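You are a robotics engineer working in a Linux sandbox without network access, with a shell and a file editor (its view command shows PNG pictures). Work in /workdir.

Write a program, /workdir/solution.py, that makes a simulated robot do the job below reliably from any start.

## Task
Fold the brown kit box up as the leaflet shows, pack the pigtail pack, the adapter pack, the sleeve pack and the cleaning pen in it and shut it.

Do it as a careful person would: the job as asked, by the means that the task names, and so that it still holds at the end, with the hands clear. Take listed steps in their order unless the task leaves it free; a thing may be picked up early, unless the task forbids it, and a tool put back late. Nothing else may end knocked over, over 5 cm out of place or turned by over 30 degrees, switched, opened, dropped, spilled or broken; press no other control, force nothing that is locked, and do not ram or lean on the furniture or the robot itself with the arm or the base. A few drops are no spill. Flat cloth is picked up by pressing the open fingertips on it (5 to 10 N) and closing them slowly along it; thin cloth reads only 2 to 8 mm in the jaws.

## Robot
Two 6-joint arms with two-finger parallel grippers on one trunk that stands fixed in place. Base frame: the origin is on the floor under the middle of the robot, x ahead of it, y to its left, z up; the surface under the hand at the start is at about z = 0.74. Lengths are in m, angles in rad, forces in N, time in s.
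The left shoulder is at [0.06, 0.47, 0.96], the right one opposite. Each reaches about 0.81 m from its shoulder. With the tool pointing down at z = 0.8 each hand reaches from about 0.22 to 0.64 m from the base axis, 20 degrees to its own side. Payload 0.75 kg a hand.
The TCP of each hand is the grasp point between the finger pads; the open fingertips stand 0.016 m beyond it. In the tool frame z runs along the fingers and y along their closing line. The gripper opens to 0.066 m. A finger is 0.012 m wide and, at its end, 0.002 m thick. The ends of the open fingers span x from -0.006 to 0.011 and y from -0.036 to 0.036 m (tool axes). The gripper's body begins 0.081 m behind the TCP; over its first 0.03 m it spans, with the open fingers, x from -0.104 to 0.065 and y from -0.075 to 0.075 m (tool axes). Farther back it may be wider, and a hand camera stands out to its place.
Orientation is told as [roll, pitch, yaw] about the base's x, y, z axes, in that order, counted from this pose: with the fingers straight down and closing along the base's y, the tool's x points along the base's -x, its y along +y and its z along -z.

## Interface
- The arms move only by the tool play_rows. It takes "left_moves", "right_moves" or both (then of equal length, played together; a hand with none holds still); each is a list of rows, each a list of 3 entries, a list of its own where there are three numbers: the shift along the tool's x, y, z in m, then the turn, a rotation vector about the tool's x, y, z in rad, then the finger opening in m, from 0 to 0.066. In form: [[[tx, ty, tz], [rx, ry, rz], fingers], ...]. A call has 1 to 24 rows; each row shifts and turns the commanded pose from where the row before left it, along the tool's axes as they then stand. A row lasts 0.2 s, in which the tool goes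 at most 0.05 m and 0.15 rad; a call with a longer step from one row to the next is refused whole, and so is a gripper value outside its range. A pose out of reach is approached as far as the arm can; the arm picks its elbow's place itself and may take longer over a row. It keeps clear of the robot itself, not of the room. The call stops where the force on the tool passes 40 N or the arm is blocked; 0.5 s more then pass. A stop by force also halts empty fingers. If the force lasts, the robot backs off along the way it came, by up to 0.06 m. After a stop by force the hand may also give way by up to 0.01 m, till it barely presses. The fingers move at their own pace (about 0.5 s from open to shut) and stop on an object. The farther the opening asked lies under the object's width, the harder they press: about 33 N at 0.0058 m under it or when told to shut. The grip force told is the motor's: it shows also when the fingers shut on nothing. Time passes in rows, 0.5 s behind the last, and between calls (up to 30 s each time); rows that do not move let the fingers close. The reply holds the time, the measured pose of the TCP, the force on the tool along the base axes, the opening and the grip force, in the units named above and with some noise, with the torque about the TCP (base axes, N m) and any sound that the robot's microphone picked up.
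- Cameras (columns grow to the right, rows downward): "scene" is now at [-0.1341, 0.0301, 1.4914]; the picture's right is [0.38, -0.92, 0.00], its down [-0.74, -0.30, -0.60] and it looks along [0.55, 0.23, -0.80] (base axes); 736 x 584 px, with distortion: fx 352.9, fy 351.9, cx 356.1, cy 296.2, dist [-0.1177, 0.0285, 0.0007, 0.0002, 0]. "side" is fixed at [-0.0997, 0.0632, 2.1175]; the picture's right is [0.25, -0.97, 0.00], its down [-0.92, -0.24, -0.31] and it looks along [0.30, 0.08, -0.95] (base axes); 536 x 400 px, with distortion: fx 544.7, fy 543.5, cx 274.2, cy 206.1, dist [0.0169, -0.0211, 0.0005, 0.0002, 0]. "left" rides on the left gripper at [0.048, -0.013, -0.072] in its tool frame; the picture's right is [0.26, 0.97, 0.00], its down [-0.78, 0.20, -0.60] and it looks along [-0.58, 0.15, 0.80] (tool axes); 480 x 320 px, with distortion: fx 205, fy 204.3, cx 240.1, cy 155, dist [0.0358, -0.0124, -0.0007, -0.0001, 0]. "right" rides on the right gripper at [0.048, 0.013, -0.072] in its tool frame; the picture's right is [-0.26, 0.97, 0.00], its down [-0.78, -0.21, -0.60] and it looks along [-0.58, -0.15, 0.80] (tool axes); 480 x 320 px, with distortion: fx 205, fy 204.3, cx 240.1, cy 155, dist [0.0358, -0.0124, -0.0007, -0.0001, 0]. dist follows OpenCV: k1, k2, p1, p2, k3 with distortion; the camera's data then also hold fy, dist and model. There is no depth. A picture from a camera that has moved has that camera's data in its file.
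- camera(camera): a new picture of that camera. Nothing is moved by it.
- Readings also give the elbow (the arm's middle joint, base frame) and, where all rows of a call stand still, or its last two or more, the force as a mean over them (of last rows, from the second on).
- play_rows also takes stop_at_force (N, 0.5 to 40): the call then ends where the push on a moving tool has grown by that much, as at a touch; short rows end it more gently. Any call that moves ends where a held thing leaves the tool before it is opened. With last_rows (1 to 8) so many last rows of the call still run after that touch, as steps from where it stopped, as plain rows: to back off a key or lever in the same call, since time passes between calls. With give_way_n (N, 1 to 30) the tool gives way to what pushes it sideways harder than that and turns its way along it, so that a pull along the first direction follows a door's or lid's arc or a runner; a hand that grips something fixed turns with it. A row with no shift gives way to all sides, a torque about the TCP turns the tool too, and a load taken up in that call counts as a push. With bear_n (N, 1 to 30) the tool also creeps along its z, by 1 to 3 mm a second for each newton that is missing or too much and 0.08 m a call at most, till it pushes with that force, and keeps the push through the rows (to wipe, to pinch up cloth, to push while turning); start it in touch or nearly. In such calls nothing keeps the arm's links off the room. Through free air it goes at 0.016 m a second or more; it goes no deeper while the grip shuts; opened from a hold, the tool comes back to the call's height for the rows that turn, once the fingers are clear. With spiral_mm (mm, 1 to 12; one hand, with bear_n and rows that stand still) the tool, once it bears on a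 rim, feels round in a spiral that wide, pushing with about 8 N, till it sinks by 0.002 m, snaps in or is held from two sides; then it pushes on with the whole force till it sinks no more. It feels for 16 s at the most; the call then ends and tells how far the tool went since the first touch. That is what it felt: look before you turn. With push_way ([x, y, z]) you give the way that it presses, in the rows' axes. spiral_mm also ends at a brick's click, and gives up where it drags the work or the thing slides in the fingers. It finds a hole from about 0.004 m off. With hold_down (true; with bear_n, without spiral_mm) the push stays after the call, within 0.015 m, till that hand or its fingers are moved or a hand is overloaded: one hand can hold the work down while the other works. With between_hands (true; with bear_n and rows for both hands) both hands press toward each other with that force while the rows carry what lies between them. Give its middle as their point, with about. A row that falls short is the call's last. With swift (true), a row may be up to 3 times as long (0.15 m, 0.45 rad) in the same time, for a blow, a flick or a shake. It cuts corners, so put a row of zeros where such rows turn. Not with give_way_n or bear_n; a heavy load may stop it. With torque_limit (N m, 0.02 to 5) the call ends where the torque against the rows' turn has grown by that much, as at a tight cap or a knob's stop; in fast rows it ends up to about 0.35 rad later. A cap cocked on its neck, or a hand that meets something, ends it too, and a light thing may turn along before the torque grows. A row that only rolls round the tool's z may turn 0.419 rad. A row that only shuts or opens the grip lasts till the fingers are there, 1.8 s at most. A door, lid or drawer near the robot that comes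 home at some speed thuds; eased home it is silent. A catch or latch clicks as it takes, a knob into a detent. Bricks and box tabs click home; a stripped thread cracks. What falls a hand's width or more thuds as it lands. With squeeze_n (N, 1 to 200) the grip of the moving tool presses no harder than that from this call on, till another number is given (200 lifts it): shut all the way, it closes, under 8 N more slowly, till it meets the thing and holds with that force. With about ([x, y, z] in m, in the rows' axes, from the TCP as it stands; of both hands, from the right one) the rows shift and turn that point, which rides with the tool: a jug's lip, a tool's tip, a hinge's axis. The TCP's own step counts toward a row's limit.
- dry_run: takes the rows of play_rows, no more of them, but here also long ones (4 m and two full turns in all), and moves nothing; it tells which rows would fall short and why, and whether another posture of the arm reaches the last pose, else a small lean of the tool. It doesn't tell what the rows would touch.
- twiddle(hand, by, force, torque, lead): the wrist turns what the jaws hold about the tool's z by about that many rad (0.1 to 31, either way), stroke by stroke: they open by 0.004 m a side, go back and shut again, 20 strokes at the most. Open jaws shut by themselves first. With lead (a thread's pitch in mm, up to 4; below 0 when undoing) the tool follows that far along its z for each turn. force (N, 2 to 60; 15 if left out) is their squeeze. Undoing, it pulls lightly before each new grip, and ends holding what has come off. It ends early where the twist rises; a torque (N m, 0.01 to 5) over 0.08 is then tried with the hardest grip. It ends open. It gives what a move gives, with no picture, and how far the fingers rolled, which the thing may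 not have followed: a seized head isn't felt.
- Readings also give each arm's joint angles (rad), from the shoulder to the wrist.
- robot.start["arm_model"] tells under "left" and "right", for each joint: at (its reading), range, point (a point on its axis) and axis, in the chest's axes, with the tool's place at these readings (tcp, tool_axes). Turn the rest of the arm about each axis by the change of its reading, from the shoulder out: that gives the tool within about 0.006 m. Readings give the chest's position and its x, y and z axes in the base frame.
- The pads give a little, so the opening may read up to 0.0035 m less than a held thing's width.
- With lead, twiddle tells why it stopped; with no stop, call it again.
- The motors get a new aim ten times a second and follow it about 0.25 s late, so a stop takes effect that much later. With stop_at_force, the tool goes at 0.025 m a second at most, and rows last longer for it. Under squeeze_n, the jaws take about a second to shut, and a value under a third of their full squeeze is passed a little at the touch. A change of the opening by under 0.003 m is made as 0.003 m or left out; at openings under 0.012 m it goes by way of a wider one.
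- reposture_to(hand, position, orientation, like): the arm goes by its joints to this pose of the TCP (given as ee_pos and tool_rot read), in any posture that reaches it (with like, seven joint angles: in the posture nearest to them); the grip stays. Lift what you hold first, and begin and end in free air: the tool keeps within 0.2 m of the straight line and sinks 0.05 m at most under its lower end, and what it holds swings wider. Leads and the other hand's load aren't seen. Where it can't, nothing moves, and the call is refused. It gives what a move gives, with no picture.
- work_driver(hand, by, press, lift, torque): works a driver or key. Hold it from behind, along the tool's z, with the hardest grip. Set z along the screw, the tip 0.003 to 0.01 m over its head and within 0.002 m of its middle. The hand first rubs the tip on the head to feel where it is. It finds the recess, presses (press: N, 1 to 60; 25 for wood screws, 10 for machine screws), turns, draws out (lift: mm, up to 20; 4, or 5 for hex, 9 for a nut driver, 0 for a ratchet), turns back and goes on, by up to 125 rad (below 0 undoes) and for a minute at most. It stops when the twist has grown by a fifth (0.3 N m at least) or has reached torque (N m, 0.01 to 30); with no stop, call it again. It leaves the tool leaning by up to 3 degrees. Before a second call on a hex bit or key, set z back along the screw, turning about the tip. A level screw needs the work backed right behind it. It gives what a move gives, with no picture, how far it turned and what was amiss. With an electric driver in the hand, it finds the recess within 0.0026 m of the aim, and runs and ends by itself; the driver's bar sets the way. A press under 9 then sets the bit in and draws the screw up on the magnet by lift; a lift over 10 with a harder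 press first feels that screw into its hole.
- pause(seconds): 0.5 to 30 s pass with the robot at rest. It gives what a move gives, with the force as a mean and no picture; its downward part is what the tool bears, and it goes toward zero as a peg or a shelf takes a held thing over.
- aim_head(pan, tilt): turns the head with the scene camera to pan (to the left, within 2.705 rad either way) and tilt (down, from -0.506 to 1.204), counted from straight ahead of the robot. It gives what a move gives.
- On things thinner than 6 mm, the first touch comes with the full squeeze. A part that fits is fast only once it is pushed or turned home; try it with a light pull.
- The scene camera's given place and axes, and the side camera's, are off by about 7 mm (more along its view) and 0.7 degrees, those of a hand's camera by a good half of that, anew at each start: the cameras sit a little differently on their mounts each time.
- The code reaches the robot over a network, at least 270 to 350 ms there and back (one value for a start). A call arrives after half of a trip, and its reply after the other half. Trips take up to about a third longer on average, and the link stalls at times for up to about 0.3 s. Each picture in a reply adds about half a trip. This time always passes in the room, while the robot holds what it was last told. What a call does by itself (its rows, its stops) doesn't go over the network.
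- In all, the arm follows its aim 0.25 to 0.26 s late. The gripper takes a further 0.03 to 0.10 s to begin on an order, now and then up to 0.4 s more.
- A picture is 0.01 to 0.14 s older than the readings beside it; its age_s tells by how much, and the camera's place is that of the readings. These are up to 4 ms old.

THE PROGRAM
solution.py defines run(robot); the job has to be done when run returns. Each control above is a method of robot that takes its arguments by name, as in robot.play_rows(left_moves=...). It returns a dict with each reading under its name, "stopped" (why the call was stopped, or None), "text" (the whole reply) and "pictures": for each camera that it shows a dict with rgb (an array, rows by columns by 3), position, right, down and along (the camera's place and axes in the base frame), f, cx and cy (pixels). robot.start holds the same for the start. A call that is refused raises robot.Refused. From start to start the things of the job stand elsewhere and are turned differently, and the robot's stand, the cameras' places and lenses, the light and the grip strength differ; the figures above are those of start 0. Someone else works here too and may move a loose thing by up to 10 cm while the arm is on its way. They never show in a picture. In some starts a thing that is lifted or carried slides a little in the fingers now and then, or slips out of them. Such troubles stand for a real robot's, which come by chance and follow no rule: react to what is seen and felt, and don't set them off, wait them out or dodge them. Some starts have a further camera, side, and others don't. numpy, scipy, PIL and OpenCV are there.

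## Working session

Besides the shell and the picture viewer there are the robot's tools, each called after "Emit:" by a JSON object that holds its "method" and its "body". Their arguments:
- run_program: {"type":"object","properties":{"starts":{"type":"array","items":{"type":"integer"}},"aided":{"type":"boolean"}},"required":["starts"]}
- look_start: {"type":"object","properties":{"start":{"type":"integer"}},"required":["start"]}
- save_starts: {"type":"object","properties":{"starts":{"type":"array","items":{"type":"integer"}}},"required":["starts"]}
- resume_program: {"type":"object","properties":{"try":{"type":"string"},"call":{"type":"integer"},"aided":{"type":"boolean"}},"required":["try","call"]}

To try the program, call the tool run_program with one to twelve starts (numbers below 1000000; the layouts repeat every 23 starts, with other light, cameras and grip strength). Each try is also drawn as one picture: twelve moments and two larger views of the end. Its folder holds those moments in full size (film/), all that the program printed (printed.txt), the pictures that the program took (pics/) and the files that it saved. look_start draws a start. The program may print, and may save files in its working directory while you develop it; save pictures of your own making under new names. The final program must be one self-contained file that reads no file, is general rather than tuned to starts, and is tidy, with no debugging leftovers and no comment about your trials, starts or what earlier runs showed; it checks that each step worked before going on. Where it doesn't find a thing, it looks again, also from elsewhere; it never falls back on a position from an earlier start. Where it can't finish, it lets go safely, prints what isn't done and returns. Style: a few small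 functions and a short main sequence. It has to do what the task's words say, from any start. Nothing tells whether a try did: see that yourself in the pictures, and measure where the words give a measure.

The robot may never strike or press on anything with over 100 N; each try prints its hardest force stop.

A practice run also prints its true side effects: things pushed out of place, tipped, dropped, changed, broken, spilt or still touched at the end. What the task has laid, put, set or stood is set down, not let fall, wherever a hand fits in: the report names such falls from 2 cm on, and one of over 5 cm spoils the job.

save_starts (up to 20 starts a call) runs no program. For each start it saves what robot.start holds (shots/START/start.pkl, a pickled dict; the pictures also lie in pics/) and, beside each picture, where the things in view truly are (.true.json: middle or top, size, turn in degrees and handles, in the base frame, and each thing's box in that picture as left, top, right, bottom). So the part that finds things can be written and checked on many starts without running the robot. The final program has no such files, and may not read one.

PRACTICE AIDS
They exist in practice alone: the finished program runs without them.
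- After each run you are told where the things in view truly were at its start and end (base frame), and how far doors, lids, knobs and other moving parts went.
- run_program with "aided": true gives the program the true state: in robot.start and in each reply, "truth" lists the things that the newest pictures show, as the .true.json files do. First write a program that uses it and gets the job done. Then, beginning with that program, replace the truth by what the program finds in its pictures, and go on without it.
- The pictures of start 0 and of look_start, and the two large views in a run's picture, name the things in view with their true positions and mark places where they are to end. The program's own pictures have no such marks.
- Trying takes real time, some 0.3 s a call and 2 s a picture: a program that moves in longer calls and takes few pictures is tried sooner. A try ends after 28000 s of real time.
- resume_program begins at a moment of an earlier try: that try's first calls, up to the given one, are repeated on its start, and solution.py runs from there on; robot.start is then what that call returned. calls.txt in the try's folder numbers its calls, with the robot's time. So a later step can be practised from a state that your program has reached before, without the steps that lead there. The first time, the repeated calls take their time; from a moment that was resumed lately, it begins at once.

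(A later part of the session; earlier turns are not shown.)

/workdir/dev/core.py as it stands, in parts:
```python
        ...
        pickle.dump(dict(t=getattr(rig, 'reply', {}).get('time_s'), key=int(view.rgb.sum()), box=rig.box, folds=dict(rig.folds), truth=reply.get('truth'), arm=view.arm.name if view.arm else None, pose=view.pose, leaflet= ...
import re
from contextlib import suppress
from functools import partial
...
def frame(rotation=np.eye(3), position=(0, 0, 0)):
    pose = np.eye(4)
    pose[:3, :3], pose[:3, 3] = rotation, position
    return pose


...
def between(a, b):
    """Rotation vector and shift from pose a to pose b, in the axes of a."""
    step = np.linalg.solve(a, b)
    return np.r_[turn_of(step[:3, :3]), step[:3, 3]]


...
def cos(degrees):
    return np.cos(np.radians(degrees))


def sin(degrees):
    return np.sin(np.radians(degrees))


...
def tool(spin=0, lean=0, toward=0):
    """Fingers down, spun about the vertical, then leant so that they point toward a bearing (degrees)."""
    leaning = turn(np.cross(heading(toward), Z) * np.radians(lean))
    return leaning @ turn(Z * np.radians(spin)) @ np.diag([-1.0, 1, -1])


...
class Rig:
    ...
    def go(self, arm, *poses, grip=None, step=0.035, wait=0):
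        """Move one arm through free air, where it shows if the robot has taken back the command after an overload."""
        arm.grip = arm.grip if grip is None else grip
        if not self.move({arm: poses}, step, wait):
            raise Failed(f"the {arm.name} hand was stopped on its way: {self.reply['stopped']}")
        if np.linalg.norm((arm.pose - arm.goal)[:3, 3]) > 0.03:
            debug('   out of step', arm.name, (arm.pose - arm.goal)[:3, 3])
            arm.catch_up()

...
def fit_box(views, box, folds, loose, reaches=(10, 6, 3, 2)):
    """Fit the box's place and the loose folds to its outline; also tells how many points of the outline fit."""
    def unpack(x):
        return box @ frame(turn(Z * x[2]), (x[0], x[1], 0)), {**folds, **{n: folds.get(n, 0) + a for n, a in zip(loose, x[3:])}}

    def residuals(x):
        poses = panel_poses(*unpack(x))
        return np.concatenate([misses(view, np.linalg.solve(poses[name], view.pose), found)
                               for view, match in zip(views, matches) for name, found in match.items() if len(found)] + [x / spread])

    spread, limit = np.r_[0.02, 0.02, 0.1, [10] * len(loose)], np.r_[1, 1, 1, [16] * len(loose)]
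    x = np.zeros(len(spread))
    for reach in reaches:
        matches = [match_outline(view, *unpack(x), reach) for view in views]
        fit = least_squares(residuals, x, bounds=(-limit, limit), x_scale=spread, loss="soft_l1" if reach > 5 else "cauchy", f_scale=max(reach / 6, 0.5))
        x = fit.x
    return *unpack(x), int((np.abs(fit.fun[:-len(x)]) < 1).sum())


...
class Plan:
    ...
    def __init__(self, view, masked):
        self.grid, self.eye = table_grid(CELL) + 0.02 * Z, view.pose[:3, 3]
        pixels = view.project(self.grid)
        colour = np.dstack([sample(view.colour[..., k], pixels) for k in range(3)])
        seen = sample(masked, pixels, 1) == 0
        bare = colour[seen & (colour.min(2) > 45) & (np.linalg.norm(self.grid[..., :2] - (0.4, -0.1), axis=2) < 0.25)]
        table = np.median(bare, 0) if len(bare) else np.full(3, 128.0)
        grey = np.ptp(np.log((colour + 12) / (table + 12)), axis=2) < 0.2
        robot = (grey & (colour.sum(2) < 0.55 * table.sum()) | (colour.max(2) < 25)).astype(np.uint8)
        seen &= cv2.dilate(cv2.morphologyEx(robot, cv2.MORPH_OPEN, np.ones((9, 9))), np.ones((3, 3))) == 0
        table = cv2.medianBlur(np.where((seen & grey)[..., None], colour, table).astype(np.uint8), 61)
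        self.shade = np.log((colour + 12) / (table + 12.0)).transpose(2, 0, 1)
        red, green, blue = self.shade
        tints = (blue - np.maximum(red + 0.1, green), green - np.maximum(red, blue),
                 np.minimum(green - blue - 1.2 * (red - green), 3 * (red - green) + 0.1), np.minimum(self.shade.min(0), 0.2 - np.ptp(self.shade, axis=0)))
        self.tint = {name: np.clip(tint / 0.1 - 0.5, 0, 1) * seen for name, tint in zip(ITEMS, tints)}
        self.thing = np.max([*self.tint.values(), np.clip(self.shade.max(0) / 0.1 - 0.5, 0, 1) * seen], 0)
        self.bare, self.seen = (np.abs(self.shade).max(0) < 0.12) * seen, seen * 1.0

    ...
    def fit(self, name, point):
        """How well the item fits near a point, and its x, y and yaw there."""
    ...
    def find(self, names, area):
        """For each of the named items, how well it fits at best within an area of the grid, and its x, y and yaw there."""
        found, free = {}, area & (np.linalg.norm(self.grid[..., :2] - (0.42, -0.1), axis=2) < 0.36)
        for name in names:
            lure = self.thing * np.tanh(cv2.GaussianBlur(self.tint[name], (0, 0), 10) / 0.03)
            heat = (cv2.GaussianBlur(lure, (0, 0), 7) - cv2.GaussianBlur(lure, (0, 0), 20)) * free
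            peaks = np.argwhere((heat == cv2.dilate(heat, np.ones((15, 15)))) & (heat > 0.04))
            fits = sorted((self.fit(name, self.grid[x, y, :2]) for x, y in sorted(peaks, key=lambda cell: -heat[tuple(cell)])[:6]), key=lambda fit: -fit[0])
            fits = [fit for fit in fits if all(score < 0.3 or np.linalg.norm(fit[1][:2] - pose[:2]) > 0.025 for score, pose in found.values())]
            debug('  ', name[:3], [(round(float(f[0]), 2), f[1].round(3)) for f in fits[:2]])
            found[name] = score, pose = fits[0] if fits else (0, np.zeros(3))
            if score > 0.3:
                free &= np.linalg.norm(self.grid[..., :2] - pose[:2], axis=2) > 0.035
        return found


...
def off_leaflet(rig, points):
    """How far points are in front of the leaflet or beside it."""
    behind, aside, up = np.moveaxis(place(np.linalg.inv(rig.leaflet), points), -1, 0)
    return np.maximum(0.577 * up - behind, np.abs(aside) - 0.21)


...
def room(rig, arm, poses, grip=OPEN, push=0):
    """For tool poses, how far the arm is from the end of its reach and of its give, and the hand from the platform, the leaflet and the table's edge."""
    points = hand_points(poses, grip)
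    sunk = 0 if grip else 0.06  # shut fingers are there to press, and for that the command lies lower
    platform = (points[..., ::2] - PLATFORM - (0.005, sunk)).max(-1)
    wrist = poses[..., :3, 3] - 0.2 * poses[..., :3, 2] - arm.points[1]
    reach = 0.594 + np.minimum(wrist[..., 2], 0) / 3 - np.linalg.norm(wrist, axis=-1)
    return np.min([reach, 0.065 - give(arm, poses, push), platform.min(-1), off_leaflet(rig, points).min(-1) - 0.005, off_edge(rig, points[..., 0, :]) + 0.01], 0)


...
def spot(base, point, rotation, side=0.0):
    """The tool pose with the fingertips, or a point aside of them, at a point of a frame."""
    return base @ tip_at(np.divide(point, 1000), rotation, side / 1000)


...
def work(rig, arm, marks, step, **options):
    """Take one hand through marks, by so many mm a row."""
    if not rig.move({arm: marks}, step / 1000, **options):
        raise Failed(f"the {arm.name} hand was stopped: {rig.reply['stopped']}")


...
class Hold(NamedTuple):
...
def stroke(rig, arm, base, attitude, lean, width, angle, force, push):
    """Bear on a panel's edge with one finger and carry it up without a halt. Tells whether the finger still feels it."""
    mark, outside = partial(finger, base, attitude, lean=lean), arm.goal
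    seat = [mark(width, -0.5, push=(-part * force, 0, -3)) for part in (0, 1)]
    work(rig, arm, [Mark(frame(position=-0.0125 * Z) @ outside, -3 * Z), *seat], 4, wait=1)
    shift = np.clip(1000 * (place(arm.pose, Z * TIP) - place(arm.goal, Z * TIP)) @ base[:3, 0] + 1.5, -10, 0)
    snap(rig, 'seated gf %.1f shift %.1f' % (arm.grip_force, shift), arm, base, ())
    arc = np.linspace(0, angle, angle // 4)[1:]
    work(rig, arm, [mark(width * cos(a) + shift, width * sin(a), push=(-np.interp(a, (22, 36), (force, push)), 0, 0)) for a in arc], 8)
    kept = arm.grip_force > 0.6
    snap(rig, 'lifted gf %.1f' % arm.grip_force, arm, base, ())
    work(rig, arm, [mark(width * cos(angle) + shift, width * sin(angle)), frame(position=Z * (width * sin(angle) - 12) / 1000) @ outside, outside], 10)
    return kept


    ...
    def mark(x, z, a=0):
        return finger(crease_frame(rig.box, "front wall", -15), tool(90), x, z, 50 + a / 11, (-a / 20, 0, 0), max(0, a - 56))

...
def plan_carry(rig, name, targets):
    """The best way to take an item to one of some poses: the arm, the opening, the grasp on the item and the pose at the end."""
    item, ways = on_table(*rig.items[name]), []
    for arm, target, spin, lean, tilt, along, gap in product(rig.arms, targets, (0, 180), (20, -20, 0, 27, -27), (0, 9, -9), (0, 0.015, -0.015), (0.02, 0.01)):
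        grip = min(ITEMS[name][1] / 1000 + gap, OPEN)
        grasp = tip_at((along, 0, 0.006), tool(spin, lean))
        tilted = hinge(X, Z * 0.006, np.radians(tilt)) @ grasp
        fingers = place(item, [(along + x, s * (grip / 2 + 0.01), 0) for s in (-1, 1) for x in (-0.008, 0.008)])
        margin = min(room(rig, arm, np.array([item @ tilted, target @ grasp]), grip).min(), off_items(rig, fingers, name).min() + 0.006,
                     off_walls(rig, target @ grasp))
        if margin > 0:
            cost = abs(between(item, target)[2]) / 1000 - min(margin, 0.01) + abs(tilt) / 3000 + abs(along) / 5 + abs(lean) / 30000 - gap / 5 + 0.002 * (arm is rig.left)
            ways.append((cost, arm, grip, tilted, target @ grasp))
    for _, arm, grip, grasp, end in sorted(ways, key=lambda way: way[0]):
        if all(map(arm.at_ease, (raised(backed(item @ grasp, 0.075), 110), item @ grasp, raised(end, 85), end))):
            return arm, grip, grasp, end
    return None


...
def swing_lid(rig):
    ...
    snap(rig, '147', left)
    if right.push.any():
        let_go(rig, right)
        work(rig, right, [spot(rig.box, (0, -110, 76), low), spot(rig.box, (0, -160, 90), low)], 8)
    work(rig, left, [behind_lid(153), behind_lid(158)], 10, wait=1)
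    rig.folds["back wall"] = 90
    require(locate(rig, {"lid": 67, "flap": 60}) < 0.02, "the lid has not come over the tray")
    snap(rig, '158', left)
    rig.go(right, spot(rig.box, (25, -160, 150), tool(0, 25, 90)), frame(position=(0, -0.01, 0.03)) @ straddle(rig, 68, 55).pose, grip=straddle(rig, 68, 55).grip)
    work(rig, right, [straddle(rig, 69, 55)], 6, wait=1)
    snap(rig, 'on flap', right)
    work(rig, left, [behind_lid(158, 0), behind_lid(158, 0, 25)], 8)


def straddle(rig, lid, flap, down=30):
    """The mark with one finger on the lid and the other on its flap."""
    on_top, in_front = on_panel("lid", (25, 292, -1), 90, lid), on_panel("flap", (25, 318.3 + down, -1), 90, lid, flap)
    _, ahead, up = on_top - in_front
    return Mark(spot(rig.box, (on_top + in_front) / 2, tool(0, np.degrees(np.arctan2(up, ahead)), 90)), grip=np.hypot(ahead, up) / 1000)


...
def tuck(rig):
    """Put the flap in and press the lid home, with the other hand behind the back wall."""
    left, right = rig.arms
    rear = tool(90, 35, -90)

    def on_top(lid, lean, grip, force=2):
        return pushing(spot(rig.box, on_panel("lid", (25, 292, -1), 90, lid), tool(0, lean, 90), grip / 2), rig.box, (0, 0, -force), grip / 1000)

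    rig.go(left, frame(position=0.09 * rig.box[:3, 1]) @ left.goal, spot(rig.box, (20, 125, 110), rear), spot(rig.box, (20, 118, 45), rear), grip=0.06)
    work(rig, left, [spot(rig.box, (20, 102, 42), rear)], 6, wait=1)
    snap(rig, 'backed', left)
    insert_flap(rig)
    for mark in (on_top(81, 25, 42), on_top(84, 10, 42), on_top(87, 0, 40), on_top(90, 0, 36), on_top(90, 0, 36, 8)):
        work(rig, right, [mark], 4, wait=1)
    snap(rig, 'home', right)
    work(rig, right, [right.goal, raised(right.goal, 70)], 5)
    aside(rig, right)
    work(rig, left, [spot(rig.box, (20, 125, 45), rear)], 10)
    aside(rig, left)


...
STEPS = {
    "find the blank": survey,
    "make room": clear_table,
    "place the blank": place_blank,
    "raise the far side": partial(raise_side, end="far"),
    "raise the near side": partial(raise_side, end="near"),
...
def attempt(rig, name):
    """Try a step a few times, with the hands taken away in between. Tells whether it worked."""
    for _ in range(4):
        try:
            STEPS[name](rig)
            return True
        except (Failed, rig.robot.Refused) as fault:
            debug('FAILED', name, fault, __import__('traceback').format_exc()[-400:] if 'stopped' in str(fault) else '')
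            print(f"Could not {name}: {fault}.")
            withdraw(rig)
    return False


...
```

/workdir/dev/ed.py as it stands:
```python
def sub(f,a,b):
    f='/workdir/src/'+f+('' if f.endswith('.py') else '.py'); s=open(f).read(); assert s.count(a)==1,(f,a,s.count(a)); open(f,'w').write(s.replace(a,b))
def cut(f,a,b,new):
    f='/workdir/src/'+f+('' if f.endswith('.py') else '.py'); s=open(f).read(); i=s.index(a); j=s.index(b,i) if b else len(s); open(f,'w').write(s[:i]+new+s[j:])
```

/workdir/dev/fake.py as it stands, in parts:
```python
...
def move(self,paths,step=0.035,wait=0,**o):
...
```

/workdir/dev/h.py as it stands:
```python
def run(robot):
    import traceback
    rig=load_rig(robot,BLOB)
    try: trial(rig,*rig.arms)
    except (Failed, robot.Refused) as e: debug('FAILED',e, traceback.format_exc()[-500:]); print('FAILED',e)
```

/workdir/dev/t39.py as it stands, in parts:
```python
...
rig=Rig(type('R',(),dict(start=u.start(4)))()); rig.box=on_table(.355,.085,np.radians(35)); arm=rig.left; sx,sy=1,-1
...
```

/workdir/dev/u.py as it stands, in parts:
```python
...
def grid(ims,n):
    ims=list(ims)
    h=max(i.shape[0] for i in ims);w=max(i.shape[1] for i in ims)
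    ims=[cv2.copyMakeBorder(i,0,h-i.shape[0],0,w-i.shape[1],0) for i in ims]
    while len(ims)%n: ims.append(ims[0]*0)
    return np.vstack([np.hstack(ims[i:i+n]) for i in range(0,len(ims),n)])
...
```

```bash
cd /workdir/dev; python3 - <<'E'
from ed import *
sub('10_geom','import re\nfrom contextlib','''"""Fold the kit box up from its flat blank, pack it and shut it.

The arms and cameras are first calibrated on the blank. Then, for each panel, the box is slid to where both hands have room,
one hand holds it down and the other folds. The head camera finds the box anew before each move. STEPS lists the job.
"""
import re
from contextlib''')
sub('59_moves','''was stopped: {rig.reply['stopped']}")''','''was stopped: {rig.reply['stopped'] or 'out of reach'}")''')
sub('20_arm','''on its way: {self.reply['stopped']}")''','''on its way: {self.reply['stopped'] or 'out of reach'}")''')
sub('80_main','except (Failed, rig.robot.Refused) as fault:','except (Failed, rig.robot.Refused, ValueError, cv2.error) as fault:')
sub('45_box','''x_scale=spread, loss="soft_l1" if reach > 5''','''x_scale=spread,
                            loss="soft_l1" if reach > 5''')
sub('55_items','''        tints = (blue - np.maximum(red + 0.1, green), green - np.maximum(red, blue),
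                 np.minimum(green - blue - 1.2 * (red - green), 3 * (red - green) + 0.1), np.minimum(''','''        tints = (blue - np.maximum(red + 0.1, green),
                 green - np.maximum(red, blue),
                 np.minimum(green - blue - 1.2 * (red - green), 3 * (red - green) + 0.1),
                 np.minimum(''')
sub('55_items','''            fits = sorted((self.fit(name, self.grid[x, y, :2]) for x, y in sorted(peaks, key=lambda cell: -heat[tuple(cell)])[:6]), key=lambda fit: -fit[0])
''','''            peaks = sorted(peaks, key=lambda cell: -heat[tuple(cell)])[:6]
            fits = sorted((self.fit(name, self.grid[x, y, :2]) for x, y in peaks), key=lambda fit: -fit[0])
''')
sub('58_room','''"""For tool poses, how far the arm is from the end of its reach and of its give, and the hand from the platform, the leaflet and the table's edge."""''','''"""For tool poses, the least margin to the arm's reach and give, the robot's platform, the leaflet and the table's edge."""''')
sub('58_room','''platform.min(-1), off_leaflet(rig, points).min(-1) - 0.005,''','''platform.min(-1),
                   off_leaflet(rig, points).min(-1) - 0.005,''')
sub('60_fold','''    work(rig, arm, [mark(width * cos(angle) + shift, width * sin(angle)), frame(position=Z * (width * sin(angle) - 12) / 1000) @ outside, outside], 10)
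''','''    clear = frame(position=Z * (width * sin(angle) - 12) / 1000) @ outside
    work(rig, arm, [mark(width * cos(angle) + shift, width * sin(angle)), clear, outside], 10)
''')
sub('70_pack','''    for arm, target, spin, lean, tilt, along, gap in product(rig.arms, targets, (0, 180), (20, -20, 0, 27, -27), (0, 9, -9), (0, 0.015, -0.015), (0.02, 0.01)):
''','''    choices = product(rig.arms, targets, (0, 180), (20, -20, 0, 27, -27), (0, 9, -9), (0, 0.015, -0.015), (0.02, 0.01))
    for arm, target, spin, lean, tilt, along, gap in choices:
''')
sub('70_pack','''            cost = abs(between(item, target)[2]) / 1000 - min(margin, 0.01) + abs(tilt) / 3000 + abs(along) / 5 + abs(lean) / 30000 - gap / 5 + 0.002 * (arm is rig.left)
''','''            cost = (abs(between(item, target)[2]) / 1000 - min(margin, 0.01) + abs(tilt) / 3000 + abs(along) / 5 + abs(lean) / 30000
                    - gap / 5 + 0.002 * (arm is rig.left))
''')
sub('75_close','''    rig.go(right, spot(rig.box, (25, -160, 150), tool(0, 25, 90)), frame(position=(0, -0.01, 0.03)) @ straddle(rig, 68, 55).pose, grip=straddle(rig, 68, 55).grip)
''','''    over = straddle(rig, 68, 55)
    rig.go(right, spot(rig.box, (25, -160, 150), tool(0, 25, 90)), frame(position=(0, -0.01, 0.03)) @ over.pose, grip=over.grip)
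''')
sub('75_close','''    rig.go(left, frame(position=0.09 * rig.box[:3, 1]) @ left.goal, spot(''','''    away = frame(position=0.09 * rig.box[:3, 1]) @ left.goal
    rig.go(left, away, spot(''')
E
cd ..; ./mk.py final; python3 dev/lint.py; ./mk.py; python3 dev/fake.py 4 9 21 | grep -v "^station"; rm -rf old/src_129; cp -r src old/src_129
```

```text
long calibrate 39
long swing_lid 29
unused def run
undefined set()
layout 4 about 1042 s cleR sleR pigL adaR sleR cleR (17 s)
    0.23 WRIST l press<hold<bring<pack_one<pack
    0.232 WRIST l slide<bring<pack_one<pack
    0.258 WRIST l let_go<slide<bring<pack_one<pack
    0.257 WRIST l hop<hold<bring<pack_one<pack
    0.233 WRIST l let_go<aside<find_items<pack_one<pack
    0.257 WRIST l hop<hold<bring<settle<fold_flap
    0.23 WRIST l press<hold<bring<settle<fold_flap
    0.231 WRIST l slide<bring<settle<fold_flap
    0.248 WRIST l push_over<pushed<fold<fold_flap
    0.255 WRIST l hop<hold<bring<settle<fold_wing
    0.228 WRIST l press<hold<bring<settle<fold_wing
    0.235 WRIST l slide<bring<settle<fold_wing
    0.231 WRIST l swing_lid<shut
    0.234 WRIST l tuck<shut
layout 9 about 907 s adaR draw-cle cleR pigR sleR (13 s)
    0.294 WRIST r+l slide<bring<place_blank
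    0.293 WRIST r let_go<slide<bring<place_blank
    0.293 WRIST r press<hold<bring<place_blank
    0.293 WRIST r let_go<hop<hold<bring<raise_side
layout 21 about 919 s pigR adaR cleR sleR (13 s)
    0.255 WRIST l hop<hold<bring<place_blank
    0.221 WRIST l press<hold<bring<place_blank
    0.225 WRIST r+l slide<bring<place_blank
    0.293 WRIST r let_go<slide<bring<place_blank
    0.292 WRIST r press<hold<bring<place_blank
    0.292 WRIST r let_go<hop<hold<bring<raise_side
    0.295 WRIST r slide<bring<fold_ears
    0.293 WRIST r let_go<slide<bring<fold_ears
    0.292 WRIST r press<hold<bring<fold_ears
    0.292 WRIST r release<withdraw<fold_ears
    0.293 WRIST r set_grip<release<withdraw<fold_ears
```

Emit:
{"method": "run_program", "body": {"starts": [395,418,441,198,199,201,202,203,204,206,207,208]}}

```text
start 395: the program ran to its end; ended at 1832 s after 870 calls; force stops 2, the hardest at 40 N; side effects: none; picture: runs/129_start395/film.png
truly, at the start (base frame, m): brown kit box middle [0.272, 0.097, 0.741], turned 32.0 degrees; pigtail pack middle [0.601, 0.156, 0.75], turned 158.0 degrees; brown kit box inside top [0.271, 0.099, 0.743], turned 32.0 degrees; adapter pack middle [0.544, -0.006, 0.751], turned 178.0 degrees; sleeve pack middle [0.568, -0.161, 0.749], turned 116.0 degrees; cleaning pen middle [0.45, -0.175, 0.749], turned -73.0 degrees; brown kit box inner wall middle [0.366, -0.053, 0.741], turned to -0.0 degrees (shut 90.0, open 0.0); brown kit box wall top middle [0.35, -0.028, 0.741], turned to -0.0 degrees (shut 90.0, open 0.0); brown kit box right side middle [0.372, 0.16, 0.741], turned to 0.0 degrees (shut 90.0, open 0.0); brown kit box front wall middle [0.335, -0.003, 0.741], turned to -0.0 degrees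 (shut 90.0, open 0.0); brown kit box left front ear middle [0.234, -0.065, 0.741], turned to -0.0 degrees (shut 90.0, open 0.0); brown kit box right back ear middle [0.309, 0.259, 0.741], turned to 0.0 degrees (shut 90.0, open 0.0); brown kit box back wall middle [0.209, 0.197, 0.741], turned to -0.0 degrees (shut 90.0, open 0.0); brown kit box right front ear middle [0.434, 0.06, 0.741], turned to -0.0 degrees (shut 90.0, open 0.0); brown kit box left side middle [0.172, 0.034, 0.741], turned to 0.0 degrees (shut 90.0, open 0.0); leaflet middle [0.424, 0.419, 0.873], turned -36.0 degrees
truly, at the end (base frame, m): brown kit box middle [0.41, -0.087, 0.741], turned 16.0 degrees; pigtail pack middle [0.383, -0.117, 0.753], turned 109.0 degrees; brown kit box inside top [0.41, -0.085, 0.743], turned 16.0 degrees; adapter pack middle [0.366, -0.049, 0.754], turned 106.0 degrees; sleeve pack middle [0.462, -0.101, 0.752], turned 105.0 degrees; cleaning pen middle [0.414, -0.067, 0.752], turned -75.0 degrees; leaflet middle [0.428, 0.424, 0.873], turned -35.0 degrees; brown kit box left front ear middle [0.375, -0.189, 0.768], turned to 89.6 degrees (shut 90.0, open 0.0); brown kit box wall top middle [0.435, -0.172, 0.794], turned to 90.8 degrees (shut 90.0, open 0.0); brown kit box left side middle [0.322, -0.113, 0.768], turned to 89.3 degrees (shut 90.0, open 0.0); brown kit box left lid wing middle [0.327, -0.107, 0.774], turned to 94.3 degrees (shut 90.0, open 0.0); brown kit box front wall middle [0.436, -0.175, 0.768], turned to 89.5 degrees (shut 90.0, open 0.0); brown kit box lid flap middle [0.433, -0.164, 0.772], turned to 87.3 degrees (shut 90.0, open 0.0); brown kit box inner wall middle [0.434, -0.168, 0.768], turned to 88.4 degrees (shut 90.0, open 0.0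); brown kit box lid middle [0.408, -0.08, 0.794], turned to 92.4 degrees (shut 90.0, open 0.0); brown kit box right front ear middle [0.495, -0.154, 0.768], turned to 89.6 degrees (shut 90.0, open 0.0)
truly, parts that move: brown kit box inner wall turns from 90 (shut) to 0 (open) degrees: -0 at the start, -0.5 to 109.8 on the way, 88.4 at the end; brown kit box wall top turns from 90 (shut) to 0 (open) degrees: -0 at the start, -0.2 to 111.8 on the way, 90.8 at the end; brown kit box right side turns from 90 (shut) to 0 (open) degrees: 0 at the start, 0 to 136.2 on the way, 89.3 at the end; brown kit box front wall turns from 90 (shut) to 0 (open) degrees: -0 at the start, -0.7 to 91.7 on the way, 89.5 at the end; brown kit box left front ear turns from 90 (shut) to 0 (open) degrees: -0 at the start, -5.4 to 124.5 on the way, 89.6 at the end; brown kit box right back ear turns from 90 (shut) to 0 (open) degrees: 0 at the start, -2.7 to 169.1 on the way, 89.5 at the end; brown kit box back wall turns from 90 (shut) to 0 (open) degrees: -0 at the start, -0.1 to 90.5 on the way, 87.6 at the end; brown kit box right front ear turns from 90 (shut) to 0 (open) degrees: -0 at the start, -2.8 to 127.5 on the way, 89.6 at the end
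Could not lock the front wall: the right hand was stopped: stopped in row 17 (right hand): the force on the tool passed its limit at 40 N (the readings are from after the stop); the commanded pose is now the measured one.
done

start 418: the program ran to its end; ended at 1836 s after 856 calls; force stops 1, the hardest at 40 N; side effects: none; picture: runs/129_start418/film.png
truly, at the start (base frame, m): brown kit box middle [0.272, 0.097, 0.741], turned 32.0 degrees; pigtail pack middle [0.601, 0.156, 0.75], turned 158.0 degrees; brown kit box inside top [0.271, 0.099, 0.743], turned 32.0 degrees; adapter pack middle [0.544, -0.006, 0.751], turned 178.0 degrees; sleeve pack middle [0.568, -0.161, 0.749], turned 116.0 degrees; cleaning pen middle [0.45, -0.175, 0.749], turned -73.0 degrees; brown kit box right side middle [0.372, 0.16, 0.741], turned to 0.0 degrees (shut 90.0, open 0.0); brown kit box inner wall middle [0.366, -0.053, 0.741], turned to -0.0 degrees (shut 90.0, open 0.0); brown kit box right front ear middle [0.434, 0.06, 0.741], turned to -0.0 degrees (shut 90.0, open 0.0); brown kit box right back ear middle [0.309, 0.259, 0.741], turned to 0.0 degrees (shut 90.0, open 0.0); brown kit box front wall middle [0.335, -0.003, 0.741], turned to -0.0 degrees (shut 90.0, open 0.0); brown kit box back wall middle [0.209, 0.197, 0.741], turned to -0.0 degrees (shut 90.0, open 0.0); brown kit box wall top middle [0.35, -0.028, 0.741], turned to -0.0 degrees (shut 90.0, open 0.0); brown kit box left side middle [0.172, 0.034, 0.741], turned to 0.0 degrees (shut 90.0, open 0.0); brown kit box left front ear middle [0.234, -0.065, 0.741], turned to -0.0 degrees (shut 90.0, open 0.0); brown kit box left back ear middle [0.109, 0.134, 0.741], turned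 to 0.0 degrees (shut 90.0, open 0.0)
truly, at the end (base frame, m): brown kit box middle [0.448, -0.068, 0.741], turned 22.0 degrees; pigtail pack middle [0.417, -0.105, 0.753], turned 111.0 degrees; brown kit box inside top [0.447, -0.066, 0.743], turned 22.0 degrees; adapter pack middle [0.393, -0.031, 0.754], turned -65.0 degrees; sleeve pack middle [0.497, -0.076, 0.752], turned 112.0 degrees; cleaning pen middle [0.447, -0.04, 0.752], turned -68.0 degrees; leaflet middle [0.434, 0.431, 0.873], turned -35.0 degrees; brown kit box left front ear middle [0.423, -0.173, 0.768], turned to 89.6 degrees (shut 90.0, open 0.0); brown kit box left side middle [0.363, -0.103, 0.768], turned to 89.3 degrees (shut 90.0, open 0.0); brown kit box left lid wing middle [0.367, -0.097, 0.774], turned to 93.8 degrees (shut 90.0, open 0.0); brown kit box wall top middle [0.481, -0.15, 0.795], turned to 88.1 degrees (shut 90.0, open 0.0); brown kit box lid flap middle [0.478, -0.142, 0.773], turned to 87.4 degrees (shut 90.0, open 0.0); brown kit box front wall middle [0.483, -0.153, 0.768], turned to 89.5 degrees (shut 90.0, open 0.0); brown kit box inner wall middle [0.48, -0.146, 0.769], turned to 91.2 degrees (shut 90.0, open 0.0)
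truly, parts that move: brown kit box right side turns from 90 (shut) to 0 (open) degrees: 0 at the start, 0 to 135.3 on the way, 89.3 at the end; brown kit box inner wall turns from 90 (shut) to 0 (open) degrees: -0 at the start, -0 to 110.3 on the way, 91.2 at the end; brown kit box right front ear turns from 90 (shut) to 0 (open) degrees: -0 at the start, -1.5 to 125.6 on the way, 89.6 at the end; brown kit box right back ear turns from 90 (shut) to 0 (open) degrees: 0 at the start, -1.5 to 170.5 on the way, 89.5 at the end; brown kit box front wall turns from 90 (shut) to 0 (open) degrees: -0 at the start, -0.5 to 96.8 on the way, 89.5 at the end; brown kit box back wall turns from 90 (shut) to 0 (open) degrees: -0 at the start, -0.9 to 90.4 on the way, 87.6 at the end; brown kit box wall top turns from 90 (shut) to 0 (open) degrees: -0 at the start, -0.2 to 91.8 on the way, 88.1 at the end; brown kit box left side turns from 90 (shut) to 0 (open) degrees: 0 at the start, 0 to 138.8 on the way, 89.3 at the end
Could not raise the near side: the right hand was stopped: out of reach.
done

start 441: the program ran to its end; ended at 1609 s after 751 calls; force stops 2, the hardest at 40 N; side effects: none; picture: runs/129_start441/film.png
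truly, at the start (base frame, m): brown kit box middle [0.272, 0.097, 0.741], turned 32.0 degrees; pigtail pack middle [0.601, 0.156, 0.75], turned 158.0 degrees; brown kit box inside top [0.271, 0.099, 0.743], turned 32.0 degrees; adapter pack middle [0.544, -0.006, 0.751], turned 178.0 degrees; sleeve pack middle [0.568, -0.161, 0.749], turned 116.0 degrees; cleaning pen middle [0.45, -0.175, 0.749], turned -73.0 degrees; brown kit box right side middle [0.372, 0.16, 0.741], turned to 0.0 degrees (shut 90.0, open 0.0); brown kit box right front ear middle [0.434, 0.06, 0.741], turned to -0.0 degrees (shut 90.0, open 0.0); brown kit box front wall middle [0.335, -0.003, 0.741], turned to -0.0 degrees (shut 90.0, open 0.0); brown kit box right back ear middle [0.309, 0.259, 0.741], turned to 0.0 degrees (shut 90.0, open 0.0); brown kit box back wall middle [0.209, 0.197, 0.741], turned to -0.0 degrees (shut 90.0, open 0.0); brown kit box inner wall middle [0.366, -0.053, 0.741], turned to -0.0 degrees (shut 90.0, open 0.0); brown kit box wall top middle [0.35, -0.028, 0.741], turned to -0.0 degrees (shut 90.0, open 0.0); brown kit box left front ear middle [0.234, -0.065, 0.741], turned to -0.0 degrees (shut 90.0, open 0.0); brown kit box left side middle [0.172, 0.034, 0.741], turned to 0.0 degrees (shut 90.0, open 0.0); leaflet middle [0.424, 0.419, 0.873], turned -36.0 degrees
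truly, at the end (base frame, m): brown kit box middle [0.378, -0.014, 0.742], turned 16.0 degrees; pigtail pack middle [0.601, 0.156, 0.75], turned 158.0 degrees; brown kit box inside top [0.378, -0.012, 0.743], turned 16.0 degrees; adapter pack middle [0.605, -0.196, 0.751], turned -142.0 degrees; sleeve pack middle [0.602, -0.15, 0.749], turned 38.0 degrees; cleaning pen middle [0.538, -0.265, 0.749], turned -136.0 degrees; leaflet middle [0.45, 0.453, 0.873], turned -32.0 degrees; brown kit box lid flap middle [0.283, 0.312, 0.742], turned to 0.5 degrees (shut 90.0, open 0.0); brown kit box lid middle [0.313, 0.208, 0.741], turned to 0.0 degrees (shut 90.0, open 0.0); brown kit box left lid wing middle [0.209, 0.181, 0.742], turned to 0.3 degrees (shut 90.0, open 0.0); brown kit box right lid wing middle [0.416, 0.242, 0.742], turned to 0.1 degrees (shut 90.0, open 0.0); brown kit box inner wall middle [0.409, -0.118, 0.814], turned to 60.4 degrees (shut 90.0, open 0.0); brown kit box left front ear middle [0.335, -0.121, 0.775], turned to 85.6 degrees (shut 90.0, open 0.0); brown kit box wall top middle [0.413, -0.131, 0.789], turned to 5.9 degrees (shut 90.0, open 0.0); brown kit box front wall middle [0.408, -0.116, 0.764], turned to 57.5 degrees (shut 90.0, open 0.0); brown kit box left back ear middle [0.285, 0.051, 0.775], turned to 88.9 degrees (shut 90.0, open 0.0)
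truly, parts that move: brown kit box right side turns from 90 (shut) to 0 (open) degrees: 0 at the start, 0 to 135.2 on the way, 70.5 at the end; brown kit box right front ear turns from 90 (shut) to 0 (open) degrees: -0 at the start, -1.3 to 145 on the way, 78.1 at the end; brown kit box front wall turns from 90 (shut) to 0 (open) degrees: -0 at the start, -0.5 to 99.7 on the way, 57.5 at the end; brown kit box right back ear turns from 90 (shut) to 0 (open) degrees: 0 at the start, -1.3 to 168.4 on the way, 89.4 at the end; brown kit box back wall turns from 90 (shut) to 0 (open) degrees: -0 at the start, -2.8 to 0.3 on the way, -0 at the end; brown kit box inner wall turns from 90 (shut) to 0 (open) degrees: -0 at the start, -0 to 110.7 on the way, 60.4 at the end; brown kit box wall top turns from 90 (shut) to 0 (open) degrees: -0 at the start, -0.2 to 15.7 on the way, 5.9 at the end; brown kit box left front ear turns from 90 (shut) to 0 (open) degrees: -0 at the start, -8.8 to 151.9 on the way, 85.6 at the end
Could not lock the front wall: the front wall does not stay up.
Could not lock the front wall: the right hand was stopped: stopped in row 6 (right hand): the held thing left the tool; the commanded pose is now the measured one.
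Could not lock the front wall: the left hand does not reach [ 0.448 -0.082  0.78 ].
Could not lock the front wall: the left hand does not reach [ 0.445 -0.084  0.78 ].
NOT DONE lock_front

start 198: the program ran to its end; ended at 1513 s after 738 calls; force stops 3, the hardest at 40 N; side effects: none; picture: runs/129_start198/film.png
truly, at the start (base frame, m): brown kit box middle [0.359, 0.162, 0.741], turned 22.0 degrees; pigtail pack middle [0.554, -0.081, 0.75], turned -41.0 degrees; brown kit box inside top [0.359, 0.164, 0.743], turned 22.0 degrees; adapter pack middle [0.574, -0.198, 0.751], turned -153.0 degrees; sleeve pack middle [0.44, -0.16, 0.749], turned -132.0 degrees; cleaning pen middle [0.247, -0.277, 0.749], turned -76.0 degrees; brown kit box front wall middle [0.403, 0.052, 0.741], turned to -0.0 degrees (shut 90.0, open 0.0); brown kit box left front ear middle [0.293, 0.01, 0.741], turned to -0.0 degrees (shut 90.0, open 0.0); brown kit box wall top middle [0.414, 0.025, 0.741], turned to -0.0 degrees (shut 90.0, open 0.0); brown kit box inner wall middle [0.424, -0.003, 0.741], turned to -0.0 degrees (shut 90.0, open 0.0); brown kit box left side middle [0.249, 0.119, 0.741], turned to 0.0 degrees (shut 90.0, open 0.0); brown kit box right front ear middle [0.512, 0.096, 0.741], turned to -0.0 degrees (shut 90.0, open 0.0); brown kit box right side middle [0.469, 0.206, 0.741], turned to 0.0 degrees (shut 90.0, open 0.0); brown kit box back wall middle [0.316, 0.272, 0.741], turned to -0.0 degrees (shut 90.0, open 0.0); brown kit box left back ear middle [0.206, 0.228, 0.741], turned to 0.0 degrees (shut 90.0, open 0.0); brown kit box right back ear middle [0.426, 0.315, 0.741], turned to 0.0 degrees (shut 90.0, open 0.0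)
truly, at the end (base frame, m): brown kit box middle [0.372, -0.099, 0.741], turned 1.0 degrees; pigtail pack middle [0.337, -0.125, 0.753], turned -90.0 degrees; brown kit box inside top [0.372, -0.097, 0.743], turned 1.0 degrees; adapter pack middle [0.338, -0.054, 0.754], turned -89.0 degrees; sleeve pack middle [0.415, -0.129, 0.752], turned -90.0 degrees; cleaning pen middle [0.381, -0.079, 0.752], turned -89.0 degrees; brown kit box wall top middle [0.374, -0.187, 0.795], turned to 90.5 degrees (shut 90.0, open 0.0); brown kit box left front ear middle [0.311, -0.189, 0.768], turned to 89.6 degrees (shut 90.0, open 0.0); brown kit box front wall middle [0.374, -0.191, 0.768], turned to 89.5 degrees (shut 90.0, open 0.0); brown kit box inner wall middle [0.374, -0.183, 0.768], turned to 88.7 degrees (shut 90.0, open 0.0); brown kit box lid flap middle [0.374, -0.179, 0.77], turned to 86.8 degrees (shut 90.0, open 0.0); brown kit box right front ear middle [0.436, -0.186, 0.768], turned to 89.6 degrees (shut 90.0, open 0.0); brown kit box left lid wing middle [0.286, -0.097, 0.773], turned to 94.1 degrees (shut 90.0, open 0.0); brown kit box left side middle [0.28, -0.101, 0.768], turned to 89.4 degrees (shut 90.0, open 0.0); brown kit box lid middle [0.371, -0.092, 0.793], turned to 93.0 degrees (shut 90.0, open 0.0)
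truly, parts that move: brown kit box front wall turns from 90 (shut) to 0 (open) degrees: -0 at the start, -0.1 to 93.1 on the way, 89.5 at the end; brown kit box left front ear turns from 90 (shut) to 0 (open) degrees: -0 at the start, -6.2 to 118 on the way, 89.6 at the end; brown kit box wall top turns from 90 (shut) to 0 (open) degrees: -0 at the start, -0.1 to 111.2 on the way, 90.5 at the end; brown kit box inner wall turns from 90 (shut) to 0 (open) degrees: -0 at the start, -0.4 to 109.6 on the way, 88.7 at the end; brown kit box left side turns from 90 (shut) to 0 (open) degrees: 0 at the start, 0 to 138.2 on the way, 89.4 at the end; brown kit box right front ear turns from 90 (shut) to 0 (open) degrees: -0 at the start, -0 to 121.6 on the way, 89.6 at the end; brown kit box right side turns from 90 (shut) to 0 (open) degrees: 0 at the start, 0 to 134.1 on the way, 89.4 at the end; brown kit box back wall turns from 90 (shut) to 0 (open) degrees: -0 at the start, -1.6 to 90.4 on the way, 87.7 at the end
done

start 199: the program ran to its end; ended at 1677 s after 804 calls; force stops 1, the hardest at 40 N; side effects: none; picture: runs/129_start199/film.png
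truly, at the start (base frame, m): brown kit box middle [0.378, 0.188, 0.741], turned 29.0 degrees; pigtail pack middle [0.578, -0.051, 0.75], turned -79.0 degrees; brown kit box inside top [0.377, 0.19, 0.743], turned 29.0 degrees; adapter pack middle [0.428, -0.15, 0.751], turned -95.0 degrees; sleeve pack middle [0.339, -0.142, 0.749], turned -64.0 degrees; cleaning pen middle [0.248, -0.008, 0.749], turned 79.0 degrees; brown kit box left front ear middle [0.331, 0.028, 0.741], turned to -0.0 degrees (shut 90.0, open 0.0); brown kit box inner wall middle [0.463, 0.033, 0.741], turned to -0.0 degrees (shut 90.0, open 0.0); brown kit box wall top middle [0.449, 0.058, 0.741], turned to -0.0 degrees (shut 90.0, open 0.0); brown kit box front wall middle [0.435, 0.084, 0.741], turned to -0.0 degrees (shut 90.0, open 0.0); brown kit box left side middle [0.274, 0.131, 0.741], turned to 0.0 degrees (shut 90.0, open 0.0); brown kit box left back ear middle [0.218, 0.234, 0.741], turned to 0.0 degrees (shut 90.0, open 0.0); brown kit box back wall middle [0.321, 0.292, 0.741], turned to -0.0 degrees (shut 90.0, open 0.0); brown kit box right side middle [0.482, 0.245, 0.741], turned to 0.0 degrees (shut 90.0, open 0.0); brown kit box right front ear middle [0.538, 0.142, 0.741], turned to -0.0 degrees (shut 90.0, open 0.0); brown kit box right back ear middle [0.425, 0.348, 0.741], turned to 0.0 degrees (shut 90.0, open 0.0)
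truly, at the end (base frame, m): brown kit box middle [0.368, -0.102, 0.741], turned -3.0 degrees; pigtail pack middle [0.329, -0.127, 0.753], turned -94.0 degrees; brown kit box inside top [0.368, -0.101, 0.743], turned -3.0 degrees; adapter pack middle [0.332, -0.059, 0.754], turned -94.0 degrees; sleeve pack middle [0.408, -0.135, 0.752], turned -93.0 degrees; cleaning pen middle [0.378, -0.075, 0.752], turned 86.0 degrees; brown kit box wall top middle [0.363, -0.191, 0.794], turned to 91.6 degrees (shut 90.0, open 0.0); brown kit box left front ear middle [0.301, -0.188, 0.768], turned to 89.6 degrees (shut 90.0, open 0.0); brown kit box front wall middle [0.363, -0.194, 0.768], turned to 89.5 degrees (shut 90.0, open 0.0); brown kit box lid flap middle [0.364, -0.183, 0.772], turned to 87.3 degrees (shut 90.0, open 0.0); brown kit box inner wall middle [0.363, -0.187, 0.768], turned to 87.7 degrees (shut 90.0, open 0.0); brown kit box right front ear middle [0.425, -0.194, 0.768], turned to 89.6 degrees (shut 90.0, open 0.0); brown kit box left lid wing middle [0.282, -0.094, 0.774], turned to 93.9 degrees (shut 90.0, open 0.0); brown kit box lid middle [0.368, -0.095, 0.794], turned to 92.4 degrees (shut 90.0, open 0.0); brown kit box left side middle [0.276, -0.098, 0.768], turned to 89.4 degrees (shut 90.0, open 0.0)
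truly, parts that move: brown kit box left front ear turns from 90 (shut) to 0 (open) degrees: -0 at the start, -8 to 120.6 on the way, 89.6 at the end; brown kit box inner wall turns from 90 (shut) to 0 (open) degrees: -0 at the start, -0.1 to 110.1 on the way, 87.7 at the end; brown kit box wall top turns from 90 (shut) to 0 (open) degrees: -0 at the start, -0.2 to 110.1 on the way, 91.6 at the end; brown kit box front wall turns from 90 (shut) to 0 (open) degrees: -0 at the start, -0.1 to 92.3 on the way, 89.5 at the end; brown kit box left side turns from 90 (shut) to 0 (open) degrees: 0 at the start, 0 to 139.2 on the way, 89.4 at the end; brown kit box left back ear turns from 90 (shut) to 0 (open) degrees: 0 at the start, -8 to 164 on the way, 89.5 at the end; brown kit box back wall turns from 90 (shut) to 0 (open) degrees: -0 at the start, -1.4 to 90.4 on the way, 87.6 at the end; brown kit box right side turns from 90 (shut) to 0 (open) degrees: 0 at the start, 0 to 135 on the way, 89.4 at the end
done

start 201: the program ran to its end; ended at 1559 s after 753 calls; force stops 2, the hardest at 40 N; side effects: none; picture: runs/129_start201/film.png
truly, at the start (base frame, m): brown kit box middle [0.394, 0.193, 0.741], turned 7.0 degrees; pigtail pack middle [0.543, -0.183, 0.75], turned -88.0 degrees; brown kit box inside top [0.393, 0.195, 0.743], turned 7.0 degrees; adapter pack middle [0.51, -0.056, 0.751], turned -81.0 degrees; sleeve pack middle [0.407, -0.178, 0.749], turned -158.0 degrees; cleaning pen middle [0.24, -0.053, 0.749], turned -89.0 degrees; brown kit box front wall middle [0.407, 0.076, 0.741], turned to -0.0 degrees (shut 90.0, open 0.0); brown kit box wall top middle [0.411, 0.046, 0.741], turned to -0.0 degrees (shut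 90.0, open 0.0); brown kit box left side middle [0.276, 0.18, 0.741], turned to 0.0 degrees (shut 90.0, open 0.0); brown kit box left front ear middle [0.29, 0.063, 0.741], turned to -0.0 degrees (shut 90.0, open 0.0); brown kit box right side middle [0.511, 0.207, 0.741], turned to 0.0 degrees (shut 90.0, open 0.0); brown kit box inner wall middle [0.414, 0.017, 0.741], turned to -0.0 degrees (shut 90.0, open 0.0); brown kit box right front ear middle [0.524, 0.09, 0.741], turned to -0.0 degrees (shut 90.0, open 0.0); brown kit box back wall middle [0.38, 0.311, 0.741], turned to -0.0 degrees (shut 90.0, open 0.0); brown kit box left back ear middle [0.263, 0.297, 0.741], turned to 0.0 degrees (shut 90.0, open 0.0); brown kit box right back ear middle [0.497, 0.324, 0.741], turned to 0.0 degrees (shut 90.0, open 0.0)
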